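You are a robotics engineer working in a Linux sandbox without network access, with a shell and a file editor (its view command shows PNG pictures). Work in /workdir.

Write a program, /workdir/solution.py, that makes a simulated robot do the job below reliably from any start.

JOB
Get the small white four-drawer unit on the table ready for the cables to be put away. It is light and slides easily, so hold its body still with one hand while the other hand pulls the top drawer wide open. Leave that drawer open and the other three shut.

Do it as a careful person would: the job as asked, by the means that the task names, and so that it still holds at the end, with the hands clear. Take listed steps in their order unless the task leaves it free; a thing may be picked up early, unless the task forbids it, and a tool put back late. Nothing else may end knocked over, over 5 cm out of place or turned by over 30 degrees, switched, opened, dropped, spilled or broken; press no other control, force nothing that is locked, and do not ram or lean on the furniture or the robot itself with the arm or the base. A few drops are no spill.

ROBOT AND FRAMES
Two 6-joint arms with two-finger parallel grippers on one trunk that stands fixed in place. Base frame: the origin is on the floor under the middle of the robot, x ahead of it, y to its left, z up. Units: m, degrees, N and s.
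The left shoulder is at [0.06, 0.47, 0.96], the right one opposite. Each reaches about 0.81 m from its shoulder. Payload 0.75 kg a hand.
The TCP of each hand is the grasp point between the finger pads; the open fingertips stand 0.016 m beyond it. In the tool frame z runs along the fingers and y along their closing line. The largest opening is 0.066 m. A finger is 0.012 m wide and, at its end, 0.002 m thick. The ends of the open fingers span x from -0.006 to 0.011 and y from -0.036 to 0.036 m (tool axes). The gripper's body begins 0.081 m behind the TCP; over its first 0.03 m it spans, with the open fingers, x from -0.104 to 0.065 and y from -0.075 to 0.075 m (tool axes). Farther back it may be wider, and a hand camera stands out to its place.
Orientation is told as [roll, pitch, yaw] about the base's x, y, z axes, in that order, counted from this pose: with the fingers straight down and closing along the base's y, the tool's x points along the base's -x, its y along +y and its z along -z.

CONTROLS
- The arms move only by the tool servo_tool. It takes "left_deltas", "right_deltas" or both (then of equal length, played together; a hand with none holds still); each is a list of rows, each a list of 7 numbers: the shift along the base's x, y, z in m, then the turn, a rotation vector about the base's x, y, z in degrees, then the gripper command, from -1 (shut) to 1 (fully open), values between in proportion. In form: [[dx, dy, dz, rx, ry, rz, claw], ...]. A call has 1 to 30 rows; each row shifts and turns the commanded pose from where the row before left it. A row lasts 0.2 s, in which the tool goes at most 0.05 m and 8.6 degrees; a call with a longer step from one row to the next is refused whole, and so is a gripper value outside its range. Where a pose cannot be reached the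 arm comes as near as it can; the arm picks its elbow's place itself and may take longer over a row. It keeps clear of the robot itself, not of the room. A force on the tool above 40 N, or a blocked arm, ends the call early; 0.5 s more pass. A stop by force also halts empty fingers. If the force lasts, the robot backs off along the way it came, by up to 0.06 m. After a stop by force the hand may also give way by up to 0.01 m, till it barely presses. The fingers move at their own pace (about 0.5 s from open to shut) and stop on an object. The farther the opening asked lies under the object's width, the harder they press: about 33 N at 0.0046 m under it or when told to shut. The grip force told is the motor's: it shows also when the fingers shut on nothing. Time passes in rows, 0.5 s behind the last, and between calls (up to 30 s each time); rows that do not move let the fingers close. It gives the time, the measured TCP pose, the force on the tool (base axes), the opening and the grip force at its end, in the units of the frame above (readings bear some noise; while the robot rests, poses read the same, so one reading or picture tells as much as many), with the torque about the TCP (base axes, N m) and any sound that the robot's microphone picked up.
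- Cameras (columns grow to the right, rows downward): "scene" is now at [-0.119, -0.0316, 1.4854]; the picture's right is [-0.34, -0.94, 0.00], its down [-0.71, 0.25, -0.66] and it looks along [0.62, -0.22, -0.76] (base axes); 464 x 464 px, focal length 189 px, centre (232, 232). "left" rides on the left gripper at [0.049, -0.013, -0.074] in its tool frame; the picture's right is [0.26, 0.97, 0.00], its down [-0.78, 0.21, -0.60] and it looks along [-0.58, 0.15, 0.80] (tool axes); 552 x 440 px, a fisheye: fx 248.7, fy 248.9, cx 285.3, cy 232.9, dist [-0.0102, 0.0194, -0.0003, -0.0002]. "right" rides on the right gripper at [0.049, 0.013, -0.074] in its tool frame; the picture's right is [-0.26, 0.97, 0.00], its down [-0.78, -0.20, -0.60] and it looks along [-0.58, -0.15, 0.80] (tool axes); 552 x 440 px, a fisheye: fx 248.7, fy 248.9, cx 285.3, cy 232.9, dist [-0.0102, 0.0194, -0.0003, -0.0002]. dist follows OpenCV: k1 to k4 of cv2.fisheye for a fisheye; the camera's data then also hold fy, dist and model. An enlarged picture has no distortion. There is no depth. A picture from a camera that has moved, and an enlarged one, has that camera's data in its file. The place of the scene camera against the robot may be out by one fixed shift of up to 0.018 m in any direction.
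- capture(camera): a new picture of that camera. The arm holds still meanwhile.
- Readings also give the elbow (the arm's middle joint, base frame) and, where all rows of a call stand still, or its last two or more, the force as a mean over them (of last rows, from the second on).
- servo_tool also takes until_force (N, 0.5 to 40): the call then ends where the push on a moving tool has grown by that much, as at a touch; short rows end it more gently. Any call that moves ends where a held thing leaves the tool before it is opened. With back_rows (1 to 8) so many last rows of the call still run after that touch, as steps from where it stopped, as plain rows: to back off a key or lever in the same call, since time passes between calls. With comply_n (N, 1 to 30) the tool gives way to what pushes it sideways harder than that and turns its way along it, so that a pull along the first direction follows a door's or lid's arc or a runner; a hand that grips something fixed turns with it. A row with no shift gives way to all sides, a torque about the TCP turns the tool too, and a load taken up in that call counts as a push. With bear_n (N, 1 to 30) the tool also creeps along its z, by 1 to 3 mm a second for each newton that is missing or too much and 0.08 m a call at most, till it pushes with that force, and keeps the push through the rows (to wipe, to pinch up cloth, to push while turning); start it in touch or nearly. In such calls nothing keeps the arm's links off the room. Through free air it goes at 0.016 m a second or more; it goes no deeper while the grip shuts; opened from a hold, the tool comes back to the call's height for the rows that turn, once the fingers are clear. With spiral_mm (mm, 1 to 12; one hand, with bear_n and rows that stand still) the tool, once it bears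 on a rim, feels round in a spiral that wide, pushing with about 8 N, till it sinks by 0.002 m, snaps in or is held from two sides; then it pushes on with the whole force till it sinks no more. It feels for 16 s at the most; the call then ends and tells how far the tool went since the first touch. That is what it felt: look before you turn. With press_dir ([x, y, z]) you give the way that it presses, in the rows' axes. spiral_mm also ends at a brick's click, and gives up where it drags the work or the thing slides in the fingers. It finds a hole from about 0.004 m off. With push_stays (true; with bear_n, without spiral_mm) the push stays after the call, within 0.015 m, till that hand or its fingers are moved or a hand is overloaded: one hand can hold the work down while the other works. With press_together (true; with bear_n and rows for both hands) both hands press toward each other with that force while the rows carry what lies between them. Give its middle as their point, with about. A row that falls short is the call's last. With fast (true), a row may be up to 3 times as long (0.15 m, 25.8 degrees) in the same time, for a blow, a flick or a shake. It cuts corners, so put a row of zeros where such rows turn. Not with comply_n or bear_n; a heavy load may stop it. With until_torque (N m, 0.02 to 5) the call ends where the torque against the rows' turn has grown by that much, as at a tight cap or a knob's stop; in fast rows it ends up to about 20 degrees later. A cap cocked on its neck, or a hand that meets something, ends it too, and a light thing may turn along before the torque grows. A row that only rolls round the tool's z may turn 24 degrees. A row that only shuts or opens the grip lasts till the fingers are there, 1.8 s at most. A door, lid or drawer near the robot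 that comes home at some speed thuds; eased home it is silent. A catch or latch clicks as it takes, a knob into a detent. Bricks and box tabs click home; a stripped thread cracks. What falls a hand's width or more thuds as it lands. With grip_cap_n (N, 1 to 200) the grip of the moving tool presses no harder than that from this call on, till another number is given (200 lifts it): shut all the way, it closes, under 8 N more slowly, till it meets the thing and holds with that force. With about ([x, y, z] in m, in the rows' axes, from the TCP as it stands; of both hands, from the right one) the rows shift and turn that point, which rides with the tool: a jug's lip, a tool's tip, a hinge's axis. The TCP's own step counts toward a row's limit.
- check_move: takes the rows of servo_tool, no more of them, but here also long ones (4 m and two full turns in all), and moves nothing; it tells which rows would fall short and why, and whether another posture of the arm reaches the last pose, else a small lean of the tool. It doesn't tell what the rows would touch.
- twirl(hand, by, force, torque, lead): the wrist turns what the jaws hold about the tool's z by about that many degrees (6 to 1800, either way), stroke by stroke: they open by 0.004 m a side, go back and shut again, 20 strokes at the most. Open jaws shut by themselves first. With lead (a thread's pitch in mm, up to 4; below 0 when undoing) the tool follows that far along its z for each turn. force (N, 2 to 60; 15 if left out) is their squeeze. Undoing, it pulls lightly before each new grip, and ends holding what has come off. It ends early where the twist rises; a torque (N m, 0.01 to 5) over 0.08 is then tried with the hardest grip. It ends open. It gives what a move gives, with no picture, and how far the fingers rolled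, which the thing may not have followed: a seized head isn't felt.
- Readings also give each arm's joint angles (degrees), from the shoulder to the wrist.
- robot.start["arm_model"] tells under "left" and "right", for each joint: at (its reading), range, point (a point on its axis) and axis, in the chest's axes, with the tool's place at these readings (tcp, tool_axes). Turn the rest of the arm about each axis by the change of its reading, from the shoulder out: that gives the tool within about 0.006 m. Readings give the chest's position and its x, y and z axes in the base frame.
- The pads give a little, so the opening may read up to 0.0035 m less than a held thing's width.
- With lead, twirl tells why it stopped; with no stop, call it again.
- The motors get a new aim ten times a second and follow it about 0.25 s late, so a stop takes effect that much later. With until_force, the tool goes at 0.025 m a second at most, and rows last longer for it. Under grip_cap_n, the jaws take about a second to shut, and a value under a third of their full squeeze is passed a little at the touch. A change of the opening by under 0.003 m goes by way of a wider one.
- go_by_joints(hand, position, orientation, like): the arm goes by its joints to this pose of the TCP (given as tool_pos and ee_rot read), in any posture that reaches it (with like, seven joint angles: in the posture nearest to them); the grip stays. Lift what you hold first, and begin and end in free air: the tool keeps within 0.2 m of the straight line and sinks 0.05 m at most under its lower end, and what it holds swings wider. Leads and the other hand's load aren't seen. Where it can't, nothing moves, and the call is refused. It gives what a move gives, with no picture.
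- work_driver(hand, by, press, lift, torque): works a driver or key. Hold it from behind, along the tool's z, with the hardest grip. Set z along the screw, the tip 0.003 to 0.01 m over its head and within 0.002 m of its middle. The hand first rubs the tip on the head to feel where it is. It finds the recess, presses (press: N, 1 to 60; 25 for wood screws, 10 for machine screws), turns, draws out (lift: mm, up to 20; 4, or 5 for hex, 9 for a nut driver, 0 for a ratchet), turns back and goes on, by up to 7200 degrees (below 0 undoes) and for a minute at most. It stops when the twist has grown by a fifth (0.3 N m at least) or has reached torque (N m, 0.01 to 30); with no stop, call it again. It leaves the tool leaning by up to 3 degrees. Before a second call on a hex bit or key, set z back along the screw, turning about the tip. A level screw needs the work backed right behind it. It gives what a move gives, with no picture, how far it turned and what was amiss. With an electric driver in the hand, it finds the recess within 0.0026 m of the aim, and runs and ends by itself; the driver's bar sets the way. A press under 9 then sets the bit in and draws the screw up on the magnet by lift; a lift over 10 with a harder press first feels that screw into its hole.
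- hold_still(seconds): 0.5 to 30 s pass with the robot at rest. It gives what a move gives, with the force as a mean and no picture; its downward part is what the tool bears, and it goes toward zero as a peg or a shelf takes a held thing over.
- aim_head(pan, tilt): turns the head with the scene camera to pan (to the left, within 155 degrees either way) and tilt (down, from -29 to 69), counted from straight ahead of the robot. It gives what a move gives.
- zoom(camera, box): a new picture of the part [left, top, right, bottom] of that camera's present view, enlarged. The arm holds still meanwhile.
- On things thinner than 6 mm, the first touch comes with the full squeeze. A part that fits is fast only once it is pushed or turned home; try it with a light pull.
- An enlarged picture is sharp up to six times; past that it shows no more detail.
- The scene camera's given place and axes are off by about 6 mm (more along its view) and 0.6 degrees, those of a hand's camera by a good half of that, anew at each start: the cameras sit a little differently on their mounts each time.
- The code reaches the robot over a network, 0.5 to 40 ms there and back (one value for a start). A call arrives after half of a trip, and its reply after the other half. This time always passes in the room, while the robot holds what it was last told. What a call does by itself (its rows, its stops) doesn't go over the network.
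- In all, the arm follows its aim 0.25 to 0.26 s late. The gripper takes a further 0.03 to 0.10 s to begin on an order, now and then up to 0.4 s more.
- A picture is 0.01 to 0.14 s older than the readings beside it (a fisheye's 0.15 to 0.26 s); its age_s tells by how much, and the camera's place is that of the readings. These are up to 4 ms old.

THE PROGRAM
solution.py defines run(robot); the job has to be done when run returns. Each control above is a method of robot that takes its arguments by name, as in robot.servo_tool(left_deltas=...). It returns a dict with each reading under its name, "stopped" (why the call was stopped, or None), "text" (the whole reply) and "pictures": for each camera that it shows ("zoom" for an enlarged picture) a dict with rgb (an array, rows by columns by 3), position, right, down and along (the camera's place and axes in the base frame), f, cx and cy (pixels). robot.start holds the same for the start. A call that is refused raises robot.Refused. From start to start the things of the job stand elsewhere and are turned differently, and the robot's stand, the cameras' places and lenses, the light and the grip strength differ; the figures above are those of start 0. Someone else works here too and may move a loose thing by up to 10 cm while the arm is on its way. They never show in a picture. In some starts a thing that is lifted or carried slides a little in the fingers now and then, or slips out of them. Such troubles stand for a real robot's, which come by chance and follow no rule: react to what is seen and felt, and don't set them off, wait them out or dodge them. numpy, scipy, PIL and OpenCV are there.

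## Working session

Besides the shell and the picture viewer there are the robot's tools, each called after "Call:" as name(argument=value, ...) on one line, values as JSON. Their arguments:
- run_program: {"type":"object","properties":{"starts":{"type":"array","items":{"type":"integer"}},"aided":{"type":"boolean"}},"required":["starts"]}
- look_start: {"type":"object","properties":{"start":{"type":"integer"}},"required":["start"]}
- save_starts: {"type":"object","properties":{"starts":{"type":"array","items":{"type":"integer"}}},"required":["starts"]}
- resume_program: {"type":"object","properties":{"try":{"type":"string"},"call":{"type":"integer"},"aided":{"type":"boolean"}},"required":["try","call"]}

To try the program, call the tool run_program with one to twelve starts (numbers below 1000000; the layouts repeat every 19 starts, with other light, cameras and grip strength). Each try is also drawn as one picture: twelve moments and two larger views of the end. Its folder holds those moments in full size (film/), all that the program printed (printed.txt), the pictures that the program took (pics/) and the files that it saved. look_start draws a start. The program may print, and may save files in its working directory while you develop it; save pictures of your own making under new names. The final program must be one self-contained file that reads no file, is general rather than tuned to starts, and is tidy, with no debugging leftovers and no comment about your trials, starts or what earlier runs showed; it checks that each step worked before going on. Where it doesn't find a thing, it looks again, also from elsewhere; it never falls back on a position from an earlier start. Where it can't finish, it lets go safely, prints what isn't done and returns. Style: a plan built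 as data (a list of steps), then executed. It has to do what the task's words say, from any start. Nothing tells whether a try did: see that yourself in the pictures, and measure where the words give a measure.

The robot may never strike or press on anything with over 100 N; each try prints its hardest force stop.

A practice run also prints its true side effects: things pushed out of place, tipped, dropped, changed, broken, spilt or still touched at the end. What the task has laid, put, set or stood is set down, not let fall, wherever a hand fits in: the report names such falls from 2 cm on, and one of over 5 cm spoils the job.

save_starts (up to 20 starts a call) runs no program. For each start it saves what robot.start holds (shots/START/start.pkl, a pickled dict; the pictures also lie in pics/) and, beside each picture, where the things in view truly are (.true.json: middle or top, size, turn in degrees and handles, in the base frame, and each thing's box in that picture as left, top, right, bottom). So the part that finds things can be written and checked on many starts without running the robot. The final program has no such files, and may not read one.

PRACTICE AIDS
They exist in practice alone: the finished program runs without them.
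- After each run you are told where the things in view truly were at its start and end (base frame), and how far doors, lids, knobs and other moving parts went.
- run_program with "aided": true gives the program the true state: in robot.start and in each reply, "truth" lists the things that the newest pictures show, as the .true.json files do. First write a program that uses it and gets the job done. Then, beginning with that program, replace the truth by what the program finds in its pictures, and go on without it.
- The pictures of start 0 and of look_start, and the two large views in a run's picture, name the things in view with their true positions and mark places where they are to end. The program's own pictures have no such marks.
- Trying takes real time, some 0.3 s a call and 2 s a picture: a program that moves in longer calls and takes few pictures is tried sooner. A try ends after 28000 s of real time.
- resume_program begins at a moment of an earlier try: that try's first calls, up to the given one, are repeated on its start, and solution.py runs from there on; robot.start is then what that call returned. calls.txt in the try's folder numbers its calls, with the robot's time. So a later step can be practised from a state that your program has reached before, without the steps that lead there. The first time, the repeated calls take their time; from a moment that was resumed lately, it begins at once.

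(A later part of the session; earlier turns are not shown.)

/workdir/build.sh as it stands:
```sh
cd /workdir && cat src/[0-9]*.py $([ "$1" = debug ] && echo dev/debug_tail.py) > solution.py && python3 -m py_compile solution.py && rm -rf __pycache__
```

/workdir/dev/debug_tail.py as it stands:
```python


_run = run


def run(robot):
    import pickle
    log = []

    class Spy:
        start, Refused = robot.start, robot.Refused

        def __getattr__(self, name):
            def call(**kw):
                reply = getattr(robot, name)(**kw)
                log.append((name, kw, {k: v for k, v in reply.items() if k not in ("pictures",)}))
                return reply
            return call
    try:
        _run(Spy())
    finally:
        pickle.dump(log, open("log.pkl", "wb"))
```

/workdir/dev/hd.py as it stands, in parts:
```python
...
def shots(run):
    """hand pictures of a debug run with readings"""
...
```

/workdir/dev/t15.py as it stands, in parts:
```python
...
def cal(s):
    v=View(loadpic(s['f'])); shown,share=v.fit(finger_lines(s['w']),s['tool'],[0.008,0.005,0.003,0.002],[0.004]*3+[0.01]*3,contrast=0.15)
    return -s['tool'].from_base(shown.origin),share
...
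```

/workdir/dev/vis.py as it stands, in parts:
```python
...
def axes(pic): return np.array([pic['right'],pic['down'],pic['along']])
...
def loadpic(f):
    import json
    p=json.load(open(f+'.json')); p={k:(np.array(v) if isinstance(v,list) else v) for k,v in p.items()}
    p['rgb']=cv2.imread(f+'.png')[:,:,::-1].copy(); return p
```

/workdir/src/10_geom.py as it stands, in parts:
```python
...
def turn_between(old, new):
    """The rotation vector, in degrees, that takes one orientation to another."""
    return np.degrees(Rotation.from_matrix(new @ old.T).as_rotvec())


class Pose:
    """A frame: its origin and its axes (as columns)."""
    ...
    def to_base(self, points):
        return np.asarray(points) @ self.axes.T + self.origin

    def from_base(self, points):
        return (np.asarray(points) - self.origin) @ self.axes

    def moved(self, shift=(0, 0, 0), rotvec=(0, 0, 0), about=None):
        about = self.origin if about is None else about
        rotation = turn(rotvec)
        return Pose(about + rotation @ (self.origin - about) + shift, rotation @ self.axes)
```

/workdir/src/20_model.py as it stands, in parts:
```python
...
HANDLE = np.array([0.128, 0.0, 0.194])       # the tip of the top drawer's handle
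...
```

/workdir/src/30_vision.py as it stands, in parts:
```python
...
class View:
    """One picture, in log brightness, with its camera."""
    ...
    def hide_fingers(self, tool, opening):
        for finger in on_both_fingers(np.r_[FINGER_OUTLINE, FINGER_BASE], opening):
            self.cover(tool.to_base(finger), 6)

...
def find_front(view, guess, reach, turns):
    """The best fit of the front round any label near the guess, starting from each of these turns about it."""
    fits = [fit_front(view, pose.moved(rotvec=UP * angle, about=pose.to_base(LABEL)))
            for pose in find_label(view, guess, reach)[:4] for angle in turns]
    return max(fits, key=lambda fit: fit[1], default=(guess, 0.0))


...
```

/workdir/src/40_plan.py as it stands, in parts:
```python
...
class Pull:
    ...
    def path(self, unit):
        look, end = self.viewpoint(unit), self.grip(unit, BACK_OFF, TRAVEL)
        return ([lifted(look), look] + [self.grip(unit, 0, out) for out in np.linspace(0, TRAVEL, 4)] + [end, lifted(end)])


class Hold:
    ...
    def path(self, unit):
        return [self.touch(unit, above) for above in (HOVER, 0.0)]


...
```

```bash
cd /workdir && cat > dev/t28.py <<'EOF'
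import sys; sys.path.insert(0,'dev')
from t15 import *
for run,ref,ks in (('020_start114','022_start114',(39,42,46,49)),('021_start152','022_start152',(40,45,48,51)),('021_start133','022_start133',(39,45,48,52))):
    r=shots(ref)[0]; c=View(loadpic(r['f'])).camera; u=r['unit']
    A=c.axes.T@r['tool'].axes; o=c.from_base(r['tool'].origin); S=[]
    for k in ks:
        f=f'runs/{run}/pics/{k:03d}_right'; c=View(loadpic(f)).camera; S.append(dict(f=f,tool=Pose(c.to_base(o),c.axes@A),w=.066))
    mount=max((cal(s) for s in S),key=lambda m:m[1]); f_=None; out=[]
    for s in S:
        v=View(loadpic(s['f'])); v.camera=v.camera.moved(s['tool'].axes@mount[0]); v.hide_fingers(s['tool'],s['w'])
        g=f_
        f_,q=find_front(v,f_ or u,*((0.03 if s is S[1] else .015,(0,-4,4)) if f_ else (.1,(0,-6,6,-12,12))))
        out.append('H%s yaw %.0f q%.2f'%((f_.to_base(HANDLE)-u.to_base(HANDLE))@u.axes*1e3,turn_between(u.axes,f_.axes)[2],q))
    print(run,mount[0]*1e3,' | '.join(out))
    rng=np.random.default_rng(0)
    for _ in range(8):
        a,q=find_front(v,g.moved(rng.normal(0,.002,3),rng.normal(0,1,3),g.to_base(HANDLE)),.015,(0,-4,4))
        print('    ',(a.to_base(HANDLE)-u.to_base(HANDLE))@u.axes*1e3,'%.0f %.2f'%(turn_between(u.axes,a.axes)[2],q),end='')
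    print()
EOF
python3 dev/t28.py
```

```text
020_start114 [ 5.2  0.7 -3.6] H[-33.2 -67.7 -18.8] yaw 9 q0.87 | H[-32.6 -45.6 -14.8] yaw 13 q0.89 | H[-29.4 -39.4 -14.3] yaw 12 q0.83 | H[-26.8 -40.4 -14.7] yaw 12 q0.90
     [-26.8 -40.4 -14.7] 12 0.90     [-27.1 -41.4 -14.3] 11 0.90     [-27.  -41.3 -14.4] 11 0.90     [-26.8 -41.8 -14.4] 11 0.89     [-27.1 -41.2 -14.4] 11 0.90     [-26.8 -41.8 -14.4] 11 0.89     [-26.8 -41.3 -14.5] 11 0.90     [-26.8 -41.  -14.6] 11 0.90
021_start152 [-3.3  3.2  2.8] H[-19.3 -60.  -24. ] yaw 12 q0.85 | H[-24.8 -47.1 -17.7] yaw 12 q0.93 | H[-24.9 -42.1 -15.9] yaw 11 q0.94 | H[-23.5 -41.2 -16.6] yaw 12 q0.92
     [-23.5 -41.2 -16.5] 12 0.92     [-23.5 -41.7 -16.2] 11 0.92     [-23.5 -41.6 -16.3] 11 0.92     [-23.3 -42.  -16.4] 11 0.92     [-23.5 -41.5 -16.3] 11 0.92     [-23.3 -42.1 -16.3] 11 0.92     [-23.4 -41.6 -16.5] 11 0.92     [-23.5 -41.5 -16.5] 11 0.92
021_start133 [-3.   1.8  4.9] H[-23.1 -65.4 -23.8] yaw 8 q0.80 | H[-25.4 -46.1 -17.5] yaw 13 q0.82 | H[-24.2 -41.3 -16.6] yaw 11 q0.91 | H[-24.1 -42.6 -16.7] yaw 10 q0.93
     [-24.1 -42.4 -16.7] 11 0.93     [-24.2 -41.7 -16.7] 11 0.93     [-24.2 -41.6 -17. ] 11 0.93     [-24.1 -41.9 -17. ] 11 0.93     [-24.2 -41.5 -17. ] 11 0.93     [-22.1 -52.2 -16.4] 10 0.69     [-24.2 -41.6 -17.1] 11 0.93     [-24.2 -41.5 -17.1] 11 0.93
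```

```bash
cd /workdir && sh build.sh && md5sum solution.py dev/final_v1.py && grep -cE "DEBUG|pickle|truth|open\(" solution.py
```

```text
9bd72532cae40c707ea1f21180cc6dd8  solution.py
9bd72532cae40c707ea1f21180cc6dd8  dev/final_v1.py
0
```

Call:
run_program(starts=[3800,3801,3802,3804,3805,3806,3807,3809,3813,3816])

```text
start 3800: the program ran to its end; ended at 111 s after 71 calls; force stops 0; side effects: none; picture: runs/023_start3800/film.png
truly, at the start (base frame, m): mini drawer unit middle [0.348, -0.06, 0.864], turned 15.0 degrees; top mini drawer middle [0.352, -0.078, 0.927], slid to 0.0 (shut 0.0, open 0.15); second mini drawer middle [0.352, -0.078, 0.874], slid to 0.0 (shut 0.0, open 0.15); third mini drawer middle [0.352, -0.078, 0.822], slid to 0.0 (shut 0.0, open 0.15); bottom mini drawer middle [0.352, -0.078, 0.769], slid to 0.0 (shut 0.0, open 0.15)
truly, at the end (base frame, m): mini drawer unit middle [0.346, -0.061, 0.864], turned 14.0 degrees; top mini drawer middle [0.386, -0.22, 0.927], slid to 0.145 (shut 0.0, open 0.15); grey cable middle [0.489, 0.479, 0.753]
truly, parts that move: top mini drawer slides from 0 (shut) to 150 (open) mm: 0 at the start, 0 to 145 on the way, 145 at the end; second mini drawer slides from 0 (shut) to 150 (open) mm: 0 at the start, 0 to 0.1 on the way, 0.1 at the end; third mini drawer slides from 0 (shut) to 150 (open) mm: 0 at the start, 0 to 0.3 on the way, 0.1 at the end; bottom mini drawer slides from 0 (shut) to 150 (open) mm: 0 at the start, 0 to 0.5 on the way, 0 at the end
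Couldn't face its top drawer: the unit doesn't stand as the scene camera saw it.
Done: the top drawer stands about 0.14 m open.

start 3801: the program ran to its end; ended at 94 s after 55 calls; force stops 0; side effects: none; picture: runs/023_start3801/film.png
truly, at the start (base frame, m): mini drawer unit middle [0.409, 0.028, 0.864], turned 3.0 degrees; top mini drawer middle [0.41, 0.009, 0.927], slid to 0.0 (shut 0.0, open 0.15); second mini drawer middle [0.41, 0.009, 0.874], slid to 0.0 (shut 0.0, open 0.15); third mini drawer middle [0.41, 0.009, 0.822], slid to 0.0 (shut 0.0, open 0.15); bottom mini drawer middle [0.41, 0.009, 0.769], slid to 0.0 (shut 0.0, open 0.15)
truly, at the end (base frame, m): mini drawer unit middle [0.409, 0.028, 0.864], turned 3.0 degrees; top mini drawer middle [0.418, -0.138, 0.927], slid to 0.1468 (shut 0.0, open 0.15)
truly, parts that move: top mini drawer slides from 0 (shut) to 150 (open) mm: 0 at the start, 0 to 146.8 on the way, 146.8 at the end; second mini drawer slides from 0 (shut) to 150 (open) mm: 0 at the start, 0 to 0 on the way, 0 at the end; third mini drawer slides from 0 (shut) to 150 (open) mm: 0 at the start, 0 to 0.1 on the way, 0 at the end; bottom mini drawer slides from 0 (shut) to 150 (open) mm: 0 at the start, 0 to 0.1 on the way, 0.1 at the end
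Done: the top drawer stands about 0.15 m open.

start 3802: the program ran to its end; ended at 85 s after 52 calls; force stops 0; side effects: none; picture: runs/023_start3802/film.png
truly, at the start (base frame, m): mini drawer unit middle [0.499, 0.042, 0.864], turned -109.0 degrees; top mini drawer middle [0.481, 0.048, 0.927], slid to 0.0 (shut 0.0, open 0.15); second mini drawer middle [0.481, 0.048, 0.874], slid to 0.0 (shut 0.0, open 0.15); third mini drawer middle [0.481, 0.048, 0.822], slid to 0.0 (shut 0.0, open 0.15); bottom mini drawer middle [0.481, 0.048, 0.769], slid to 0.0 (shut 0.0, open 0.15); beige cable usb-a plug middle [0.504, 0.388, 0.754], turned 132.0 degrees
truly, at the end (base frame, m): mini drawer unit middle [0.5, 0.042, 0.864], turned -110.0 degrees; top mini drawer middle [0.345, 0.097, 0.927], slid to 0.1453 (shut 0.0, open 0.15); grey cable middle [0.489, 0.529, 0.753]
truly, parts that move: top mini drawer slides from 0 (shut) to 150 (open) mm: 0 at the start, 0 to 145.3 on the way, 145.3 at the end; second mini drawer slides from 0 (shut) to 150 (open) mm: 0 at the start, 0 to 0 on the way, 0 at the end; third mini drawer slides from 0 (shut) to 150 (open) mm: 0 at the start, 0 to 0 on the way, 0 at the end; bottom mini drawer slides from 0 (shut) to 150 (open) mm: 0 at the start, 0 to 0 on the way, 0 at the end
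Done: the top drawer stands about 0.15 m open.

start 3804: the program ran to its end; ended at 86 s after 51 calls; force stops 0; side effects: none; picture: runs/023_start3804/film.png
truly, at the start (base frame, m): mini drawer unit middle [0.459, -0.013, 0.864], turned 39.0 degrees; top mini drawer middle [0.471, -0.027, 0.927], slid to 0.0 (shut 0.0, open 0.15); second mini drawer middle [0.471, -0.027, 0.874], slid to 0.0 (shut 0.0, open 0.15); third mini drawer middle [0.471, -0.027, 0.822], slid to 0.0 (shut 0.0, open 0.15); bottom mini drawer middle [0.471, -0.027, 0.769], slid to 0.0 (shut 0.0, open 0.15); black phone middle [0.644, -0.231, 0.754], turned 82.0 degrees; blue phone middle [0.653, -0.32, 0.754], turned 94.0 degrees
truly, at the end (base frame, m): mini drawer unit middle [0.459, -0.013, 0.864], turned 39.0 degrees; top mini drawer middle [0.561, -0.14, 0.927], slid to 0.1439 (shut 0.0, open 0.15); grey cable middle [0.489, 0.429, 0.753]
truly, parts that move: top mini drawer slides from 0 (shut) to 150 (open) mm: 0 at the start, 0 to 143.9 on the way, 143.9 at the end; second mini drawer slides from 0 (shut) to 150 (open) mm: 0 at the start, 0 to 0.1 on the way, 0.1 at the end; third mini drawer slides from 0 (shut) to 150 (open) mm: 0 at the start, 0 to 0.4 on the way, 0.4 at the end; bottom mini drawer slides from 0 (shut) to 150 (open) mm: 0 at the start, 0 to 0.4 on the way, 0.1 at the end; station power switch turns from -12 (shut) to 12 (open) degrees: -12 at the start, -12 to -12 on the way, -12 at the end
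Done: the top drawer stands about 0.14 m open.

start 3805: the program ran to its end; ended at 99 s after 54 calls; force stops 0; side effects: none; picture: runs/023_start3805/film.png
truly, at the start (base frame, m): mini drawer unit middle [0.629, 0.032, 0.864], turned -35.0 degrees; top mini drawer middle [0.618, 0.017, 0.927], slid to 0.0 (shut 0.0, open 0.15); thin white cable usb-c plug middle [0.477, 0.658, 0.753], turned 4.0 degrees; grey cable usb-a plug middle [0.516, 0.621, 0.754], turned -88.0 degrees; thin white cable middle [0.51, 0.607, 0.752]; ivory cable usb-c plug middle [0.581, 0.599, 0.753], turned 27.0 degrees; grey cable middle [0.489, 0.479, 0.753]; ivory cable middle [0.552, 0.448, 0.752]; thin white cable usb-a plug middle [0.661, 0.625, 0.754], turned 177.0 degrees; second mini drawer middle [0.618, 0.017, 0.874], slid to 0.0 (shut 0.0, open 0.15)
truly, at the end (base frame, m): mini drawer unit middle [0.629, 0.032, 0.864], turned -35.0 degrees; top mini drawer middle [0.535, -0.103, 0.927], slid to 0.1459 (shut 0.0, open 0.15); grey cable middle [0.489, 0.479, 0.753]
truly, parts that move: top mini drawer slides from 0 (shut) to 150 (open) mm: 0 at the start, 0 to 145.9 on the way, 145.9 at the end; second mini drawer slides from 0 (shut) to 150 (open) mm: 0 at the start, 0 to 0.1 on the way, 0.1 at the end; third mini drawer slides from 0 (shut) to 150 (open) mm: 0 at the start, 0 to 0.1 on the way, 0.1 at the end; bottom mini drawer slides from 0 (shut) to 150 (open) mm: 0 at the start, 0 to 0 on the way, 0 at the end; station power switch turns from -12 (shut) to 12 (open) degrees: -12 at the start, -12 to -12 on the way, -12 at the end
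Done: the top drawer stands about 0.15 m open.

start 3806: the program ran to its end; ended at 86 s after 54 calls; force stops 0; side effects: none; picture: runs/023_start3806/film.png
truly, at the start (base frame, m): mini drawer unit middle [0.369, 0.09, 0.864], turned 47.0 degrees; top mini drawer middle [0.383, 0.077, 0.927], slid to 0.0 (shut 0.0, open 0.15); second mini drawer middle [0.383, 0.077, 0.874], slid to 0.0 (shut 0.0, open 0.15); third mini drawer middle [0.383, 0.077, 0.822], slid to 0.0 (shut 0.0, open 0.15); bottom mini drawer middle [0.383, 0.077, 0.769], slid to 0.0 (shut 0.0, open 0.15)
truly, at the end (base frame, m): mini drawer unit middle [0.369, 0.089, 0.864], turned 46.0 degrees; top mini drawer middle [0.487, -0.023, 0.927], slid to 0.1433 (shut 0.0, open 0.15)
truly, parts that move: top mini drawer slides from 0 (shut) to 150 (open) mm: 0 at the start, 0 to 143.3 on the way, 143.3 at the end; second mini drawer slides from 0 (shut) to 150 (open) mm: 0 at the start, 0 to 0.1 on the way, 0 at the end; third mini drawer slides from 0 (shut) to 150 (open) mm: 0 at the start, 0 to 0.1 on the way, 0 at the end; bottom mini drawer slides from 0 (shut) to 150 (open) mm: 0 at the start, 0 to 0.1 on the way, 0 at the end
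Done: the top drawer stands about 0.14 m open.

start 3807: the program ran to its end; ended at 87 s after 52 calls; force stops 0; side effects: none; picture: runs/023_start3807/film.png
truly, at the start (base frame, m): mini drawer unit middle [0.453, 0.012, 0.864], turned 163.0 degrees; top mini drawer middle [0.458, 0.03, 0.927], slid to 0.0 (shut 0.0, open 0.15); second mini drawer middle [0.458, 0.03, 0.874], slid to 0.0 (shut 0.0, open 0.15); third mini drawer middle [0.458, 0.03, 0.822], slid to 0.0 (shut 0.0, open 0.15); bottom mini drawer middle [0.458, 0.03, 0.769], slid to 0.0 (shut 0.0, open 0.15); beige cable usb-a plug middle [0.503, 0.338, 0.754], turned 132.0 degrees; beige cable middle [0.594, 0.266, 0.753]; beige cable usb-c plug middle [0.577, 0.353, 0.753], turned -104.0 degrees; grey cable middle [0.489, 0.479, 0.753]; thick white cable usb-a plug middle [0.619, 0.269, 0.754], turned -88.0 degrees; ivory cable middle [0.552, 0.448, 0.752]
truly, at the end (base frame, m): mini drawer unit middle [0.453, 0.012, 0.864], turned 162.0 degrees; top mini drawer middle [0.502, 0.168, 0.927], slid to 0.1448 (shut 0.0, open 0.15); grey cable middle [0.489, 0.479, 0.753]
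truly, parts that move: top mini drawer slides from 0 (shut) to 150 (open) mm: 0 at the start, 0 to 145.1 on the way, 144.8 at the end; second mini drawer slides from 0 (shut) to 150 (open) mm: 0 at the start, 0 to 0.1 on the way, 0.1 at the end; third mini drawer slides from 0 (shut) to 150 (open) mm: 0 at the start, 0 to 0.1 on the way, 0.1 at the end; bottom mini drawer slides from 0 (shut) to 150 (open) mm: 0 at the start, 0 to 0.2 on the way, 0.1 at the end
Done: the top drawer stands about 0.14 m open.

start 3809: the program ran to its end; ended at 89 s after 57 calls; force stops 0; side effects: none; picture: runs/023_start3809/film.png
truly, at the start (base frame, m): mini drawer unit middle [0.574, 0.029, 0.864], turned 23.0 degrees; top mini drawer middle [0.581, 0.012, 0.927], slid to 0.0 (shut 0.0, open 0.15); second mini drawer middle [0.581, 0.012, 0.874], slid to 0.0 (shut 0.0, open 0.15); third mini drawer middle [0.581, 0.012, 0.822], slid to 0.0 (shut 0.0, open 0.15); bottom mini drawer middle [0.581, 0.012, 0.769], slid to 0.0 (shut 0.0, open 0.15); beige cable usb-a plug middle [0.554, 0.338, 0.754], turned 132.0 degrees
truly, at the end (base frame, m): mini drawer unit middle [0.574, 0.03, 0.864], turned 24.0 degrees; top mini drawer middle [0.641, -0.121, 0.927], slid to 0.1463 (shut 0.0, open 0.15)
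truly, parts that move: top mini drawer slides from 0 (shut) to 150 (open) mm: 0 at the start, 0 to 146.3 on the way, 146.3 at the end; second mini drawer slides from 0 (shut) to 150 (open) mm: 0 at the start, 0 to 0 on the way, 0 at the end; third mini drawer slides from 0 (shut) to 150 (open) mm: 0 at the start, 0 to 0.4 on the way, 0.2 at the end; bottom mini drawer slides from 0 (shut) to 150 (open) mm: 0 at the start, 0 to 0.4 on the way, 0 at the end; station power switch turns from -12 (shut) to 12 (open) degrees: -12 at the start, -12 to -12 on the way, -12 at the end
Done: the top drawer stands about 0.15 m open.

start 3813: the program ran to its end; ended at 85 s after 51 calls; force stops 0; side effects: none; picture: runs/023_start3813/film.png
truly, at the start (base frame, m): mini drawer unit middle [0.414, -0.065, 0.864], turned -31.0 degrees; top mini drawer middle [0.404, -0.081, 0.927], slid to 0.0 (shut 0.0, open 0.15); second mini drawer middle [0.404, -0.081, 0.874], slid to 0.0 (shut 0.0, open 0.15); third mini drawer middle [0.404, -0.081, 0.822], slid to 0.0 (shut 0.0, open 0.15); bottom mini drawer middle [0.404, -0.081, 0.769], slid to 0.0 (shut 0.0, open 0.15)
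truly, at the end (base frame, m): mini drawer unit middle [0.415, -0.064, 0.864], turned -31.0 degrees; top mini drawer middle [0.332, -0.205, 0.927], slid to 0.1448 (shut 0.0, open 0.15)
truly, parts that move: top mini drawer slides from 0 (shut) to 150 (open) mm: 0 at the start, 0 to 144.8 on the way, 144.8 at the end; second mini drawer slides from 0 (shut) to 150 (open) mm: 0 at the start, 0 to 0 on the way, 0 at the end; third mini drawer slides from 0 (shut) to 150 (open) mm: 0 at the start, 0 to 0.1 on the way, 0 at the end; bottom mini drawer slides from 0 (shut) to 150 (open) mm: 0 at the start, 0 to 0.1 on the way, 0 at the end
Done: the top drawer stands about 0.14 m open.

start 3816: the program ran to its end; ended at 99 s after 54 calls; force stops 0; side effects: none; picture: runs/023_start3816/film.png
truly, at the start (base frame, m): mini drawer unit middle [0.404, 0.057, 0.864], turned -91.0 degrees; top mini drawer middle [0.385, 0.057, 0.927], slid to 0.0 (shut 0.0, open 0.15); second mini drawer middle [0.385, 0.057, 0.874], slid to 0.0 (shut 0.0, open 0.15); third mini drawer middle [0.385, 0.057, 0.822], slid to 0.0 (shut 0.0, open 0.15); bottom mini drawer middle [0.385, 0.057, 0.769], slid to 0.0 (shut 0.0, open 0.15); beige cable usb-a plug middle [0.503, 0.338, 0.754], turned 132.0 degrees; beige cable middle [0.594, 0.266, 0.753]; beige cable usb-c plug middle [0.577, 0.353, 0.753], turned -104.0 degrees; thick white cable usb-a plug middle [0.619, 0.269, 0.754], turned -88.0 degrees; grey cable middle [0.489, 0.479, 0.753]; thick white cable middle [0.654, 0.284, 0.754]; ivory cable middle [0.552, 0.448, 0.752]; ivory cable usb-a plug middle [0.639, 0.348, 0.754], turned -106.0 degrees
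truly, at the end (base frame, m): mini drawer unit middle [0.404, 0.058, 0.864], turned -91.0 degrees; top mini drawer middle [0.241, 0.06, 0.927], slid to 0.1442 (shut 0.0, open 0.15); grey cable middle [0.489, 0.479, 0.753]
truly, parts that move: top mini drawer slides from 0 (shut) to 150 (open) mm: 0 at the start, 0 to 144.2 on the way, 144.2 at the end; second mini drawer slides from 0 (shut) to 150 (open) mm: 0 at the start, 0 to 0.1 on the way, 0 at the end; third mini drawer slides from 0 (shut) to 150 (open) mm: 0 at the start, 0 to 0.5 on the way, 0.5 at the end; bottom mini drawer slides from 0 (shut) to 150 (open) mm: 0 at the start, 0 to 2.5 on the way, 2.5 at the end
Done: the top drawer stands about 0.15 m open.
```

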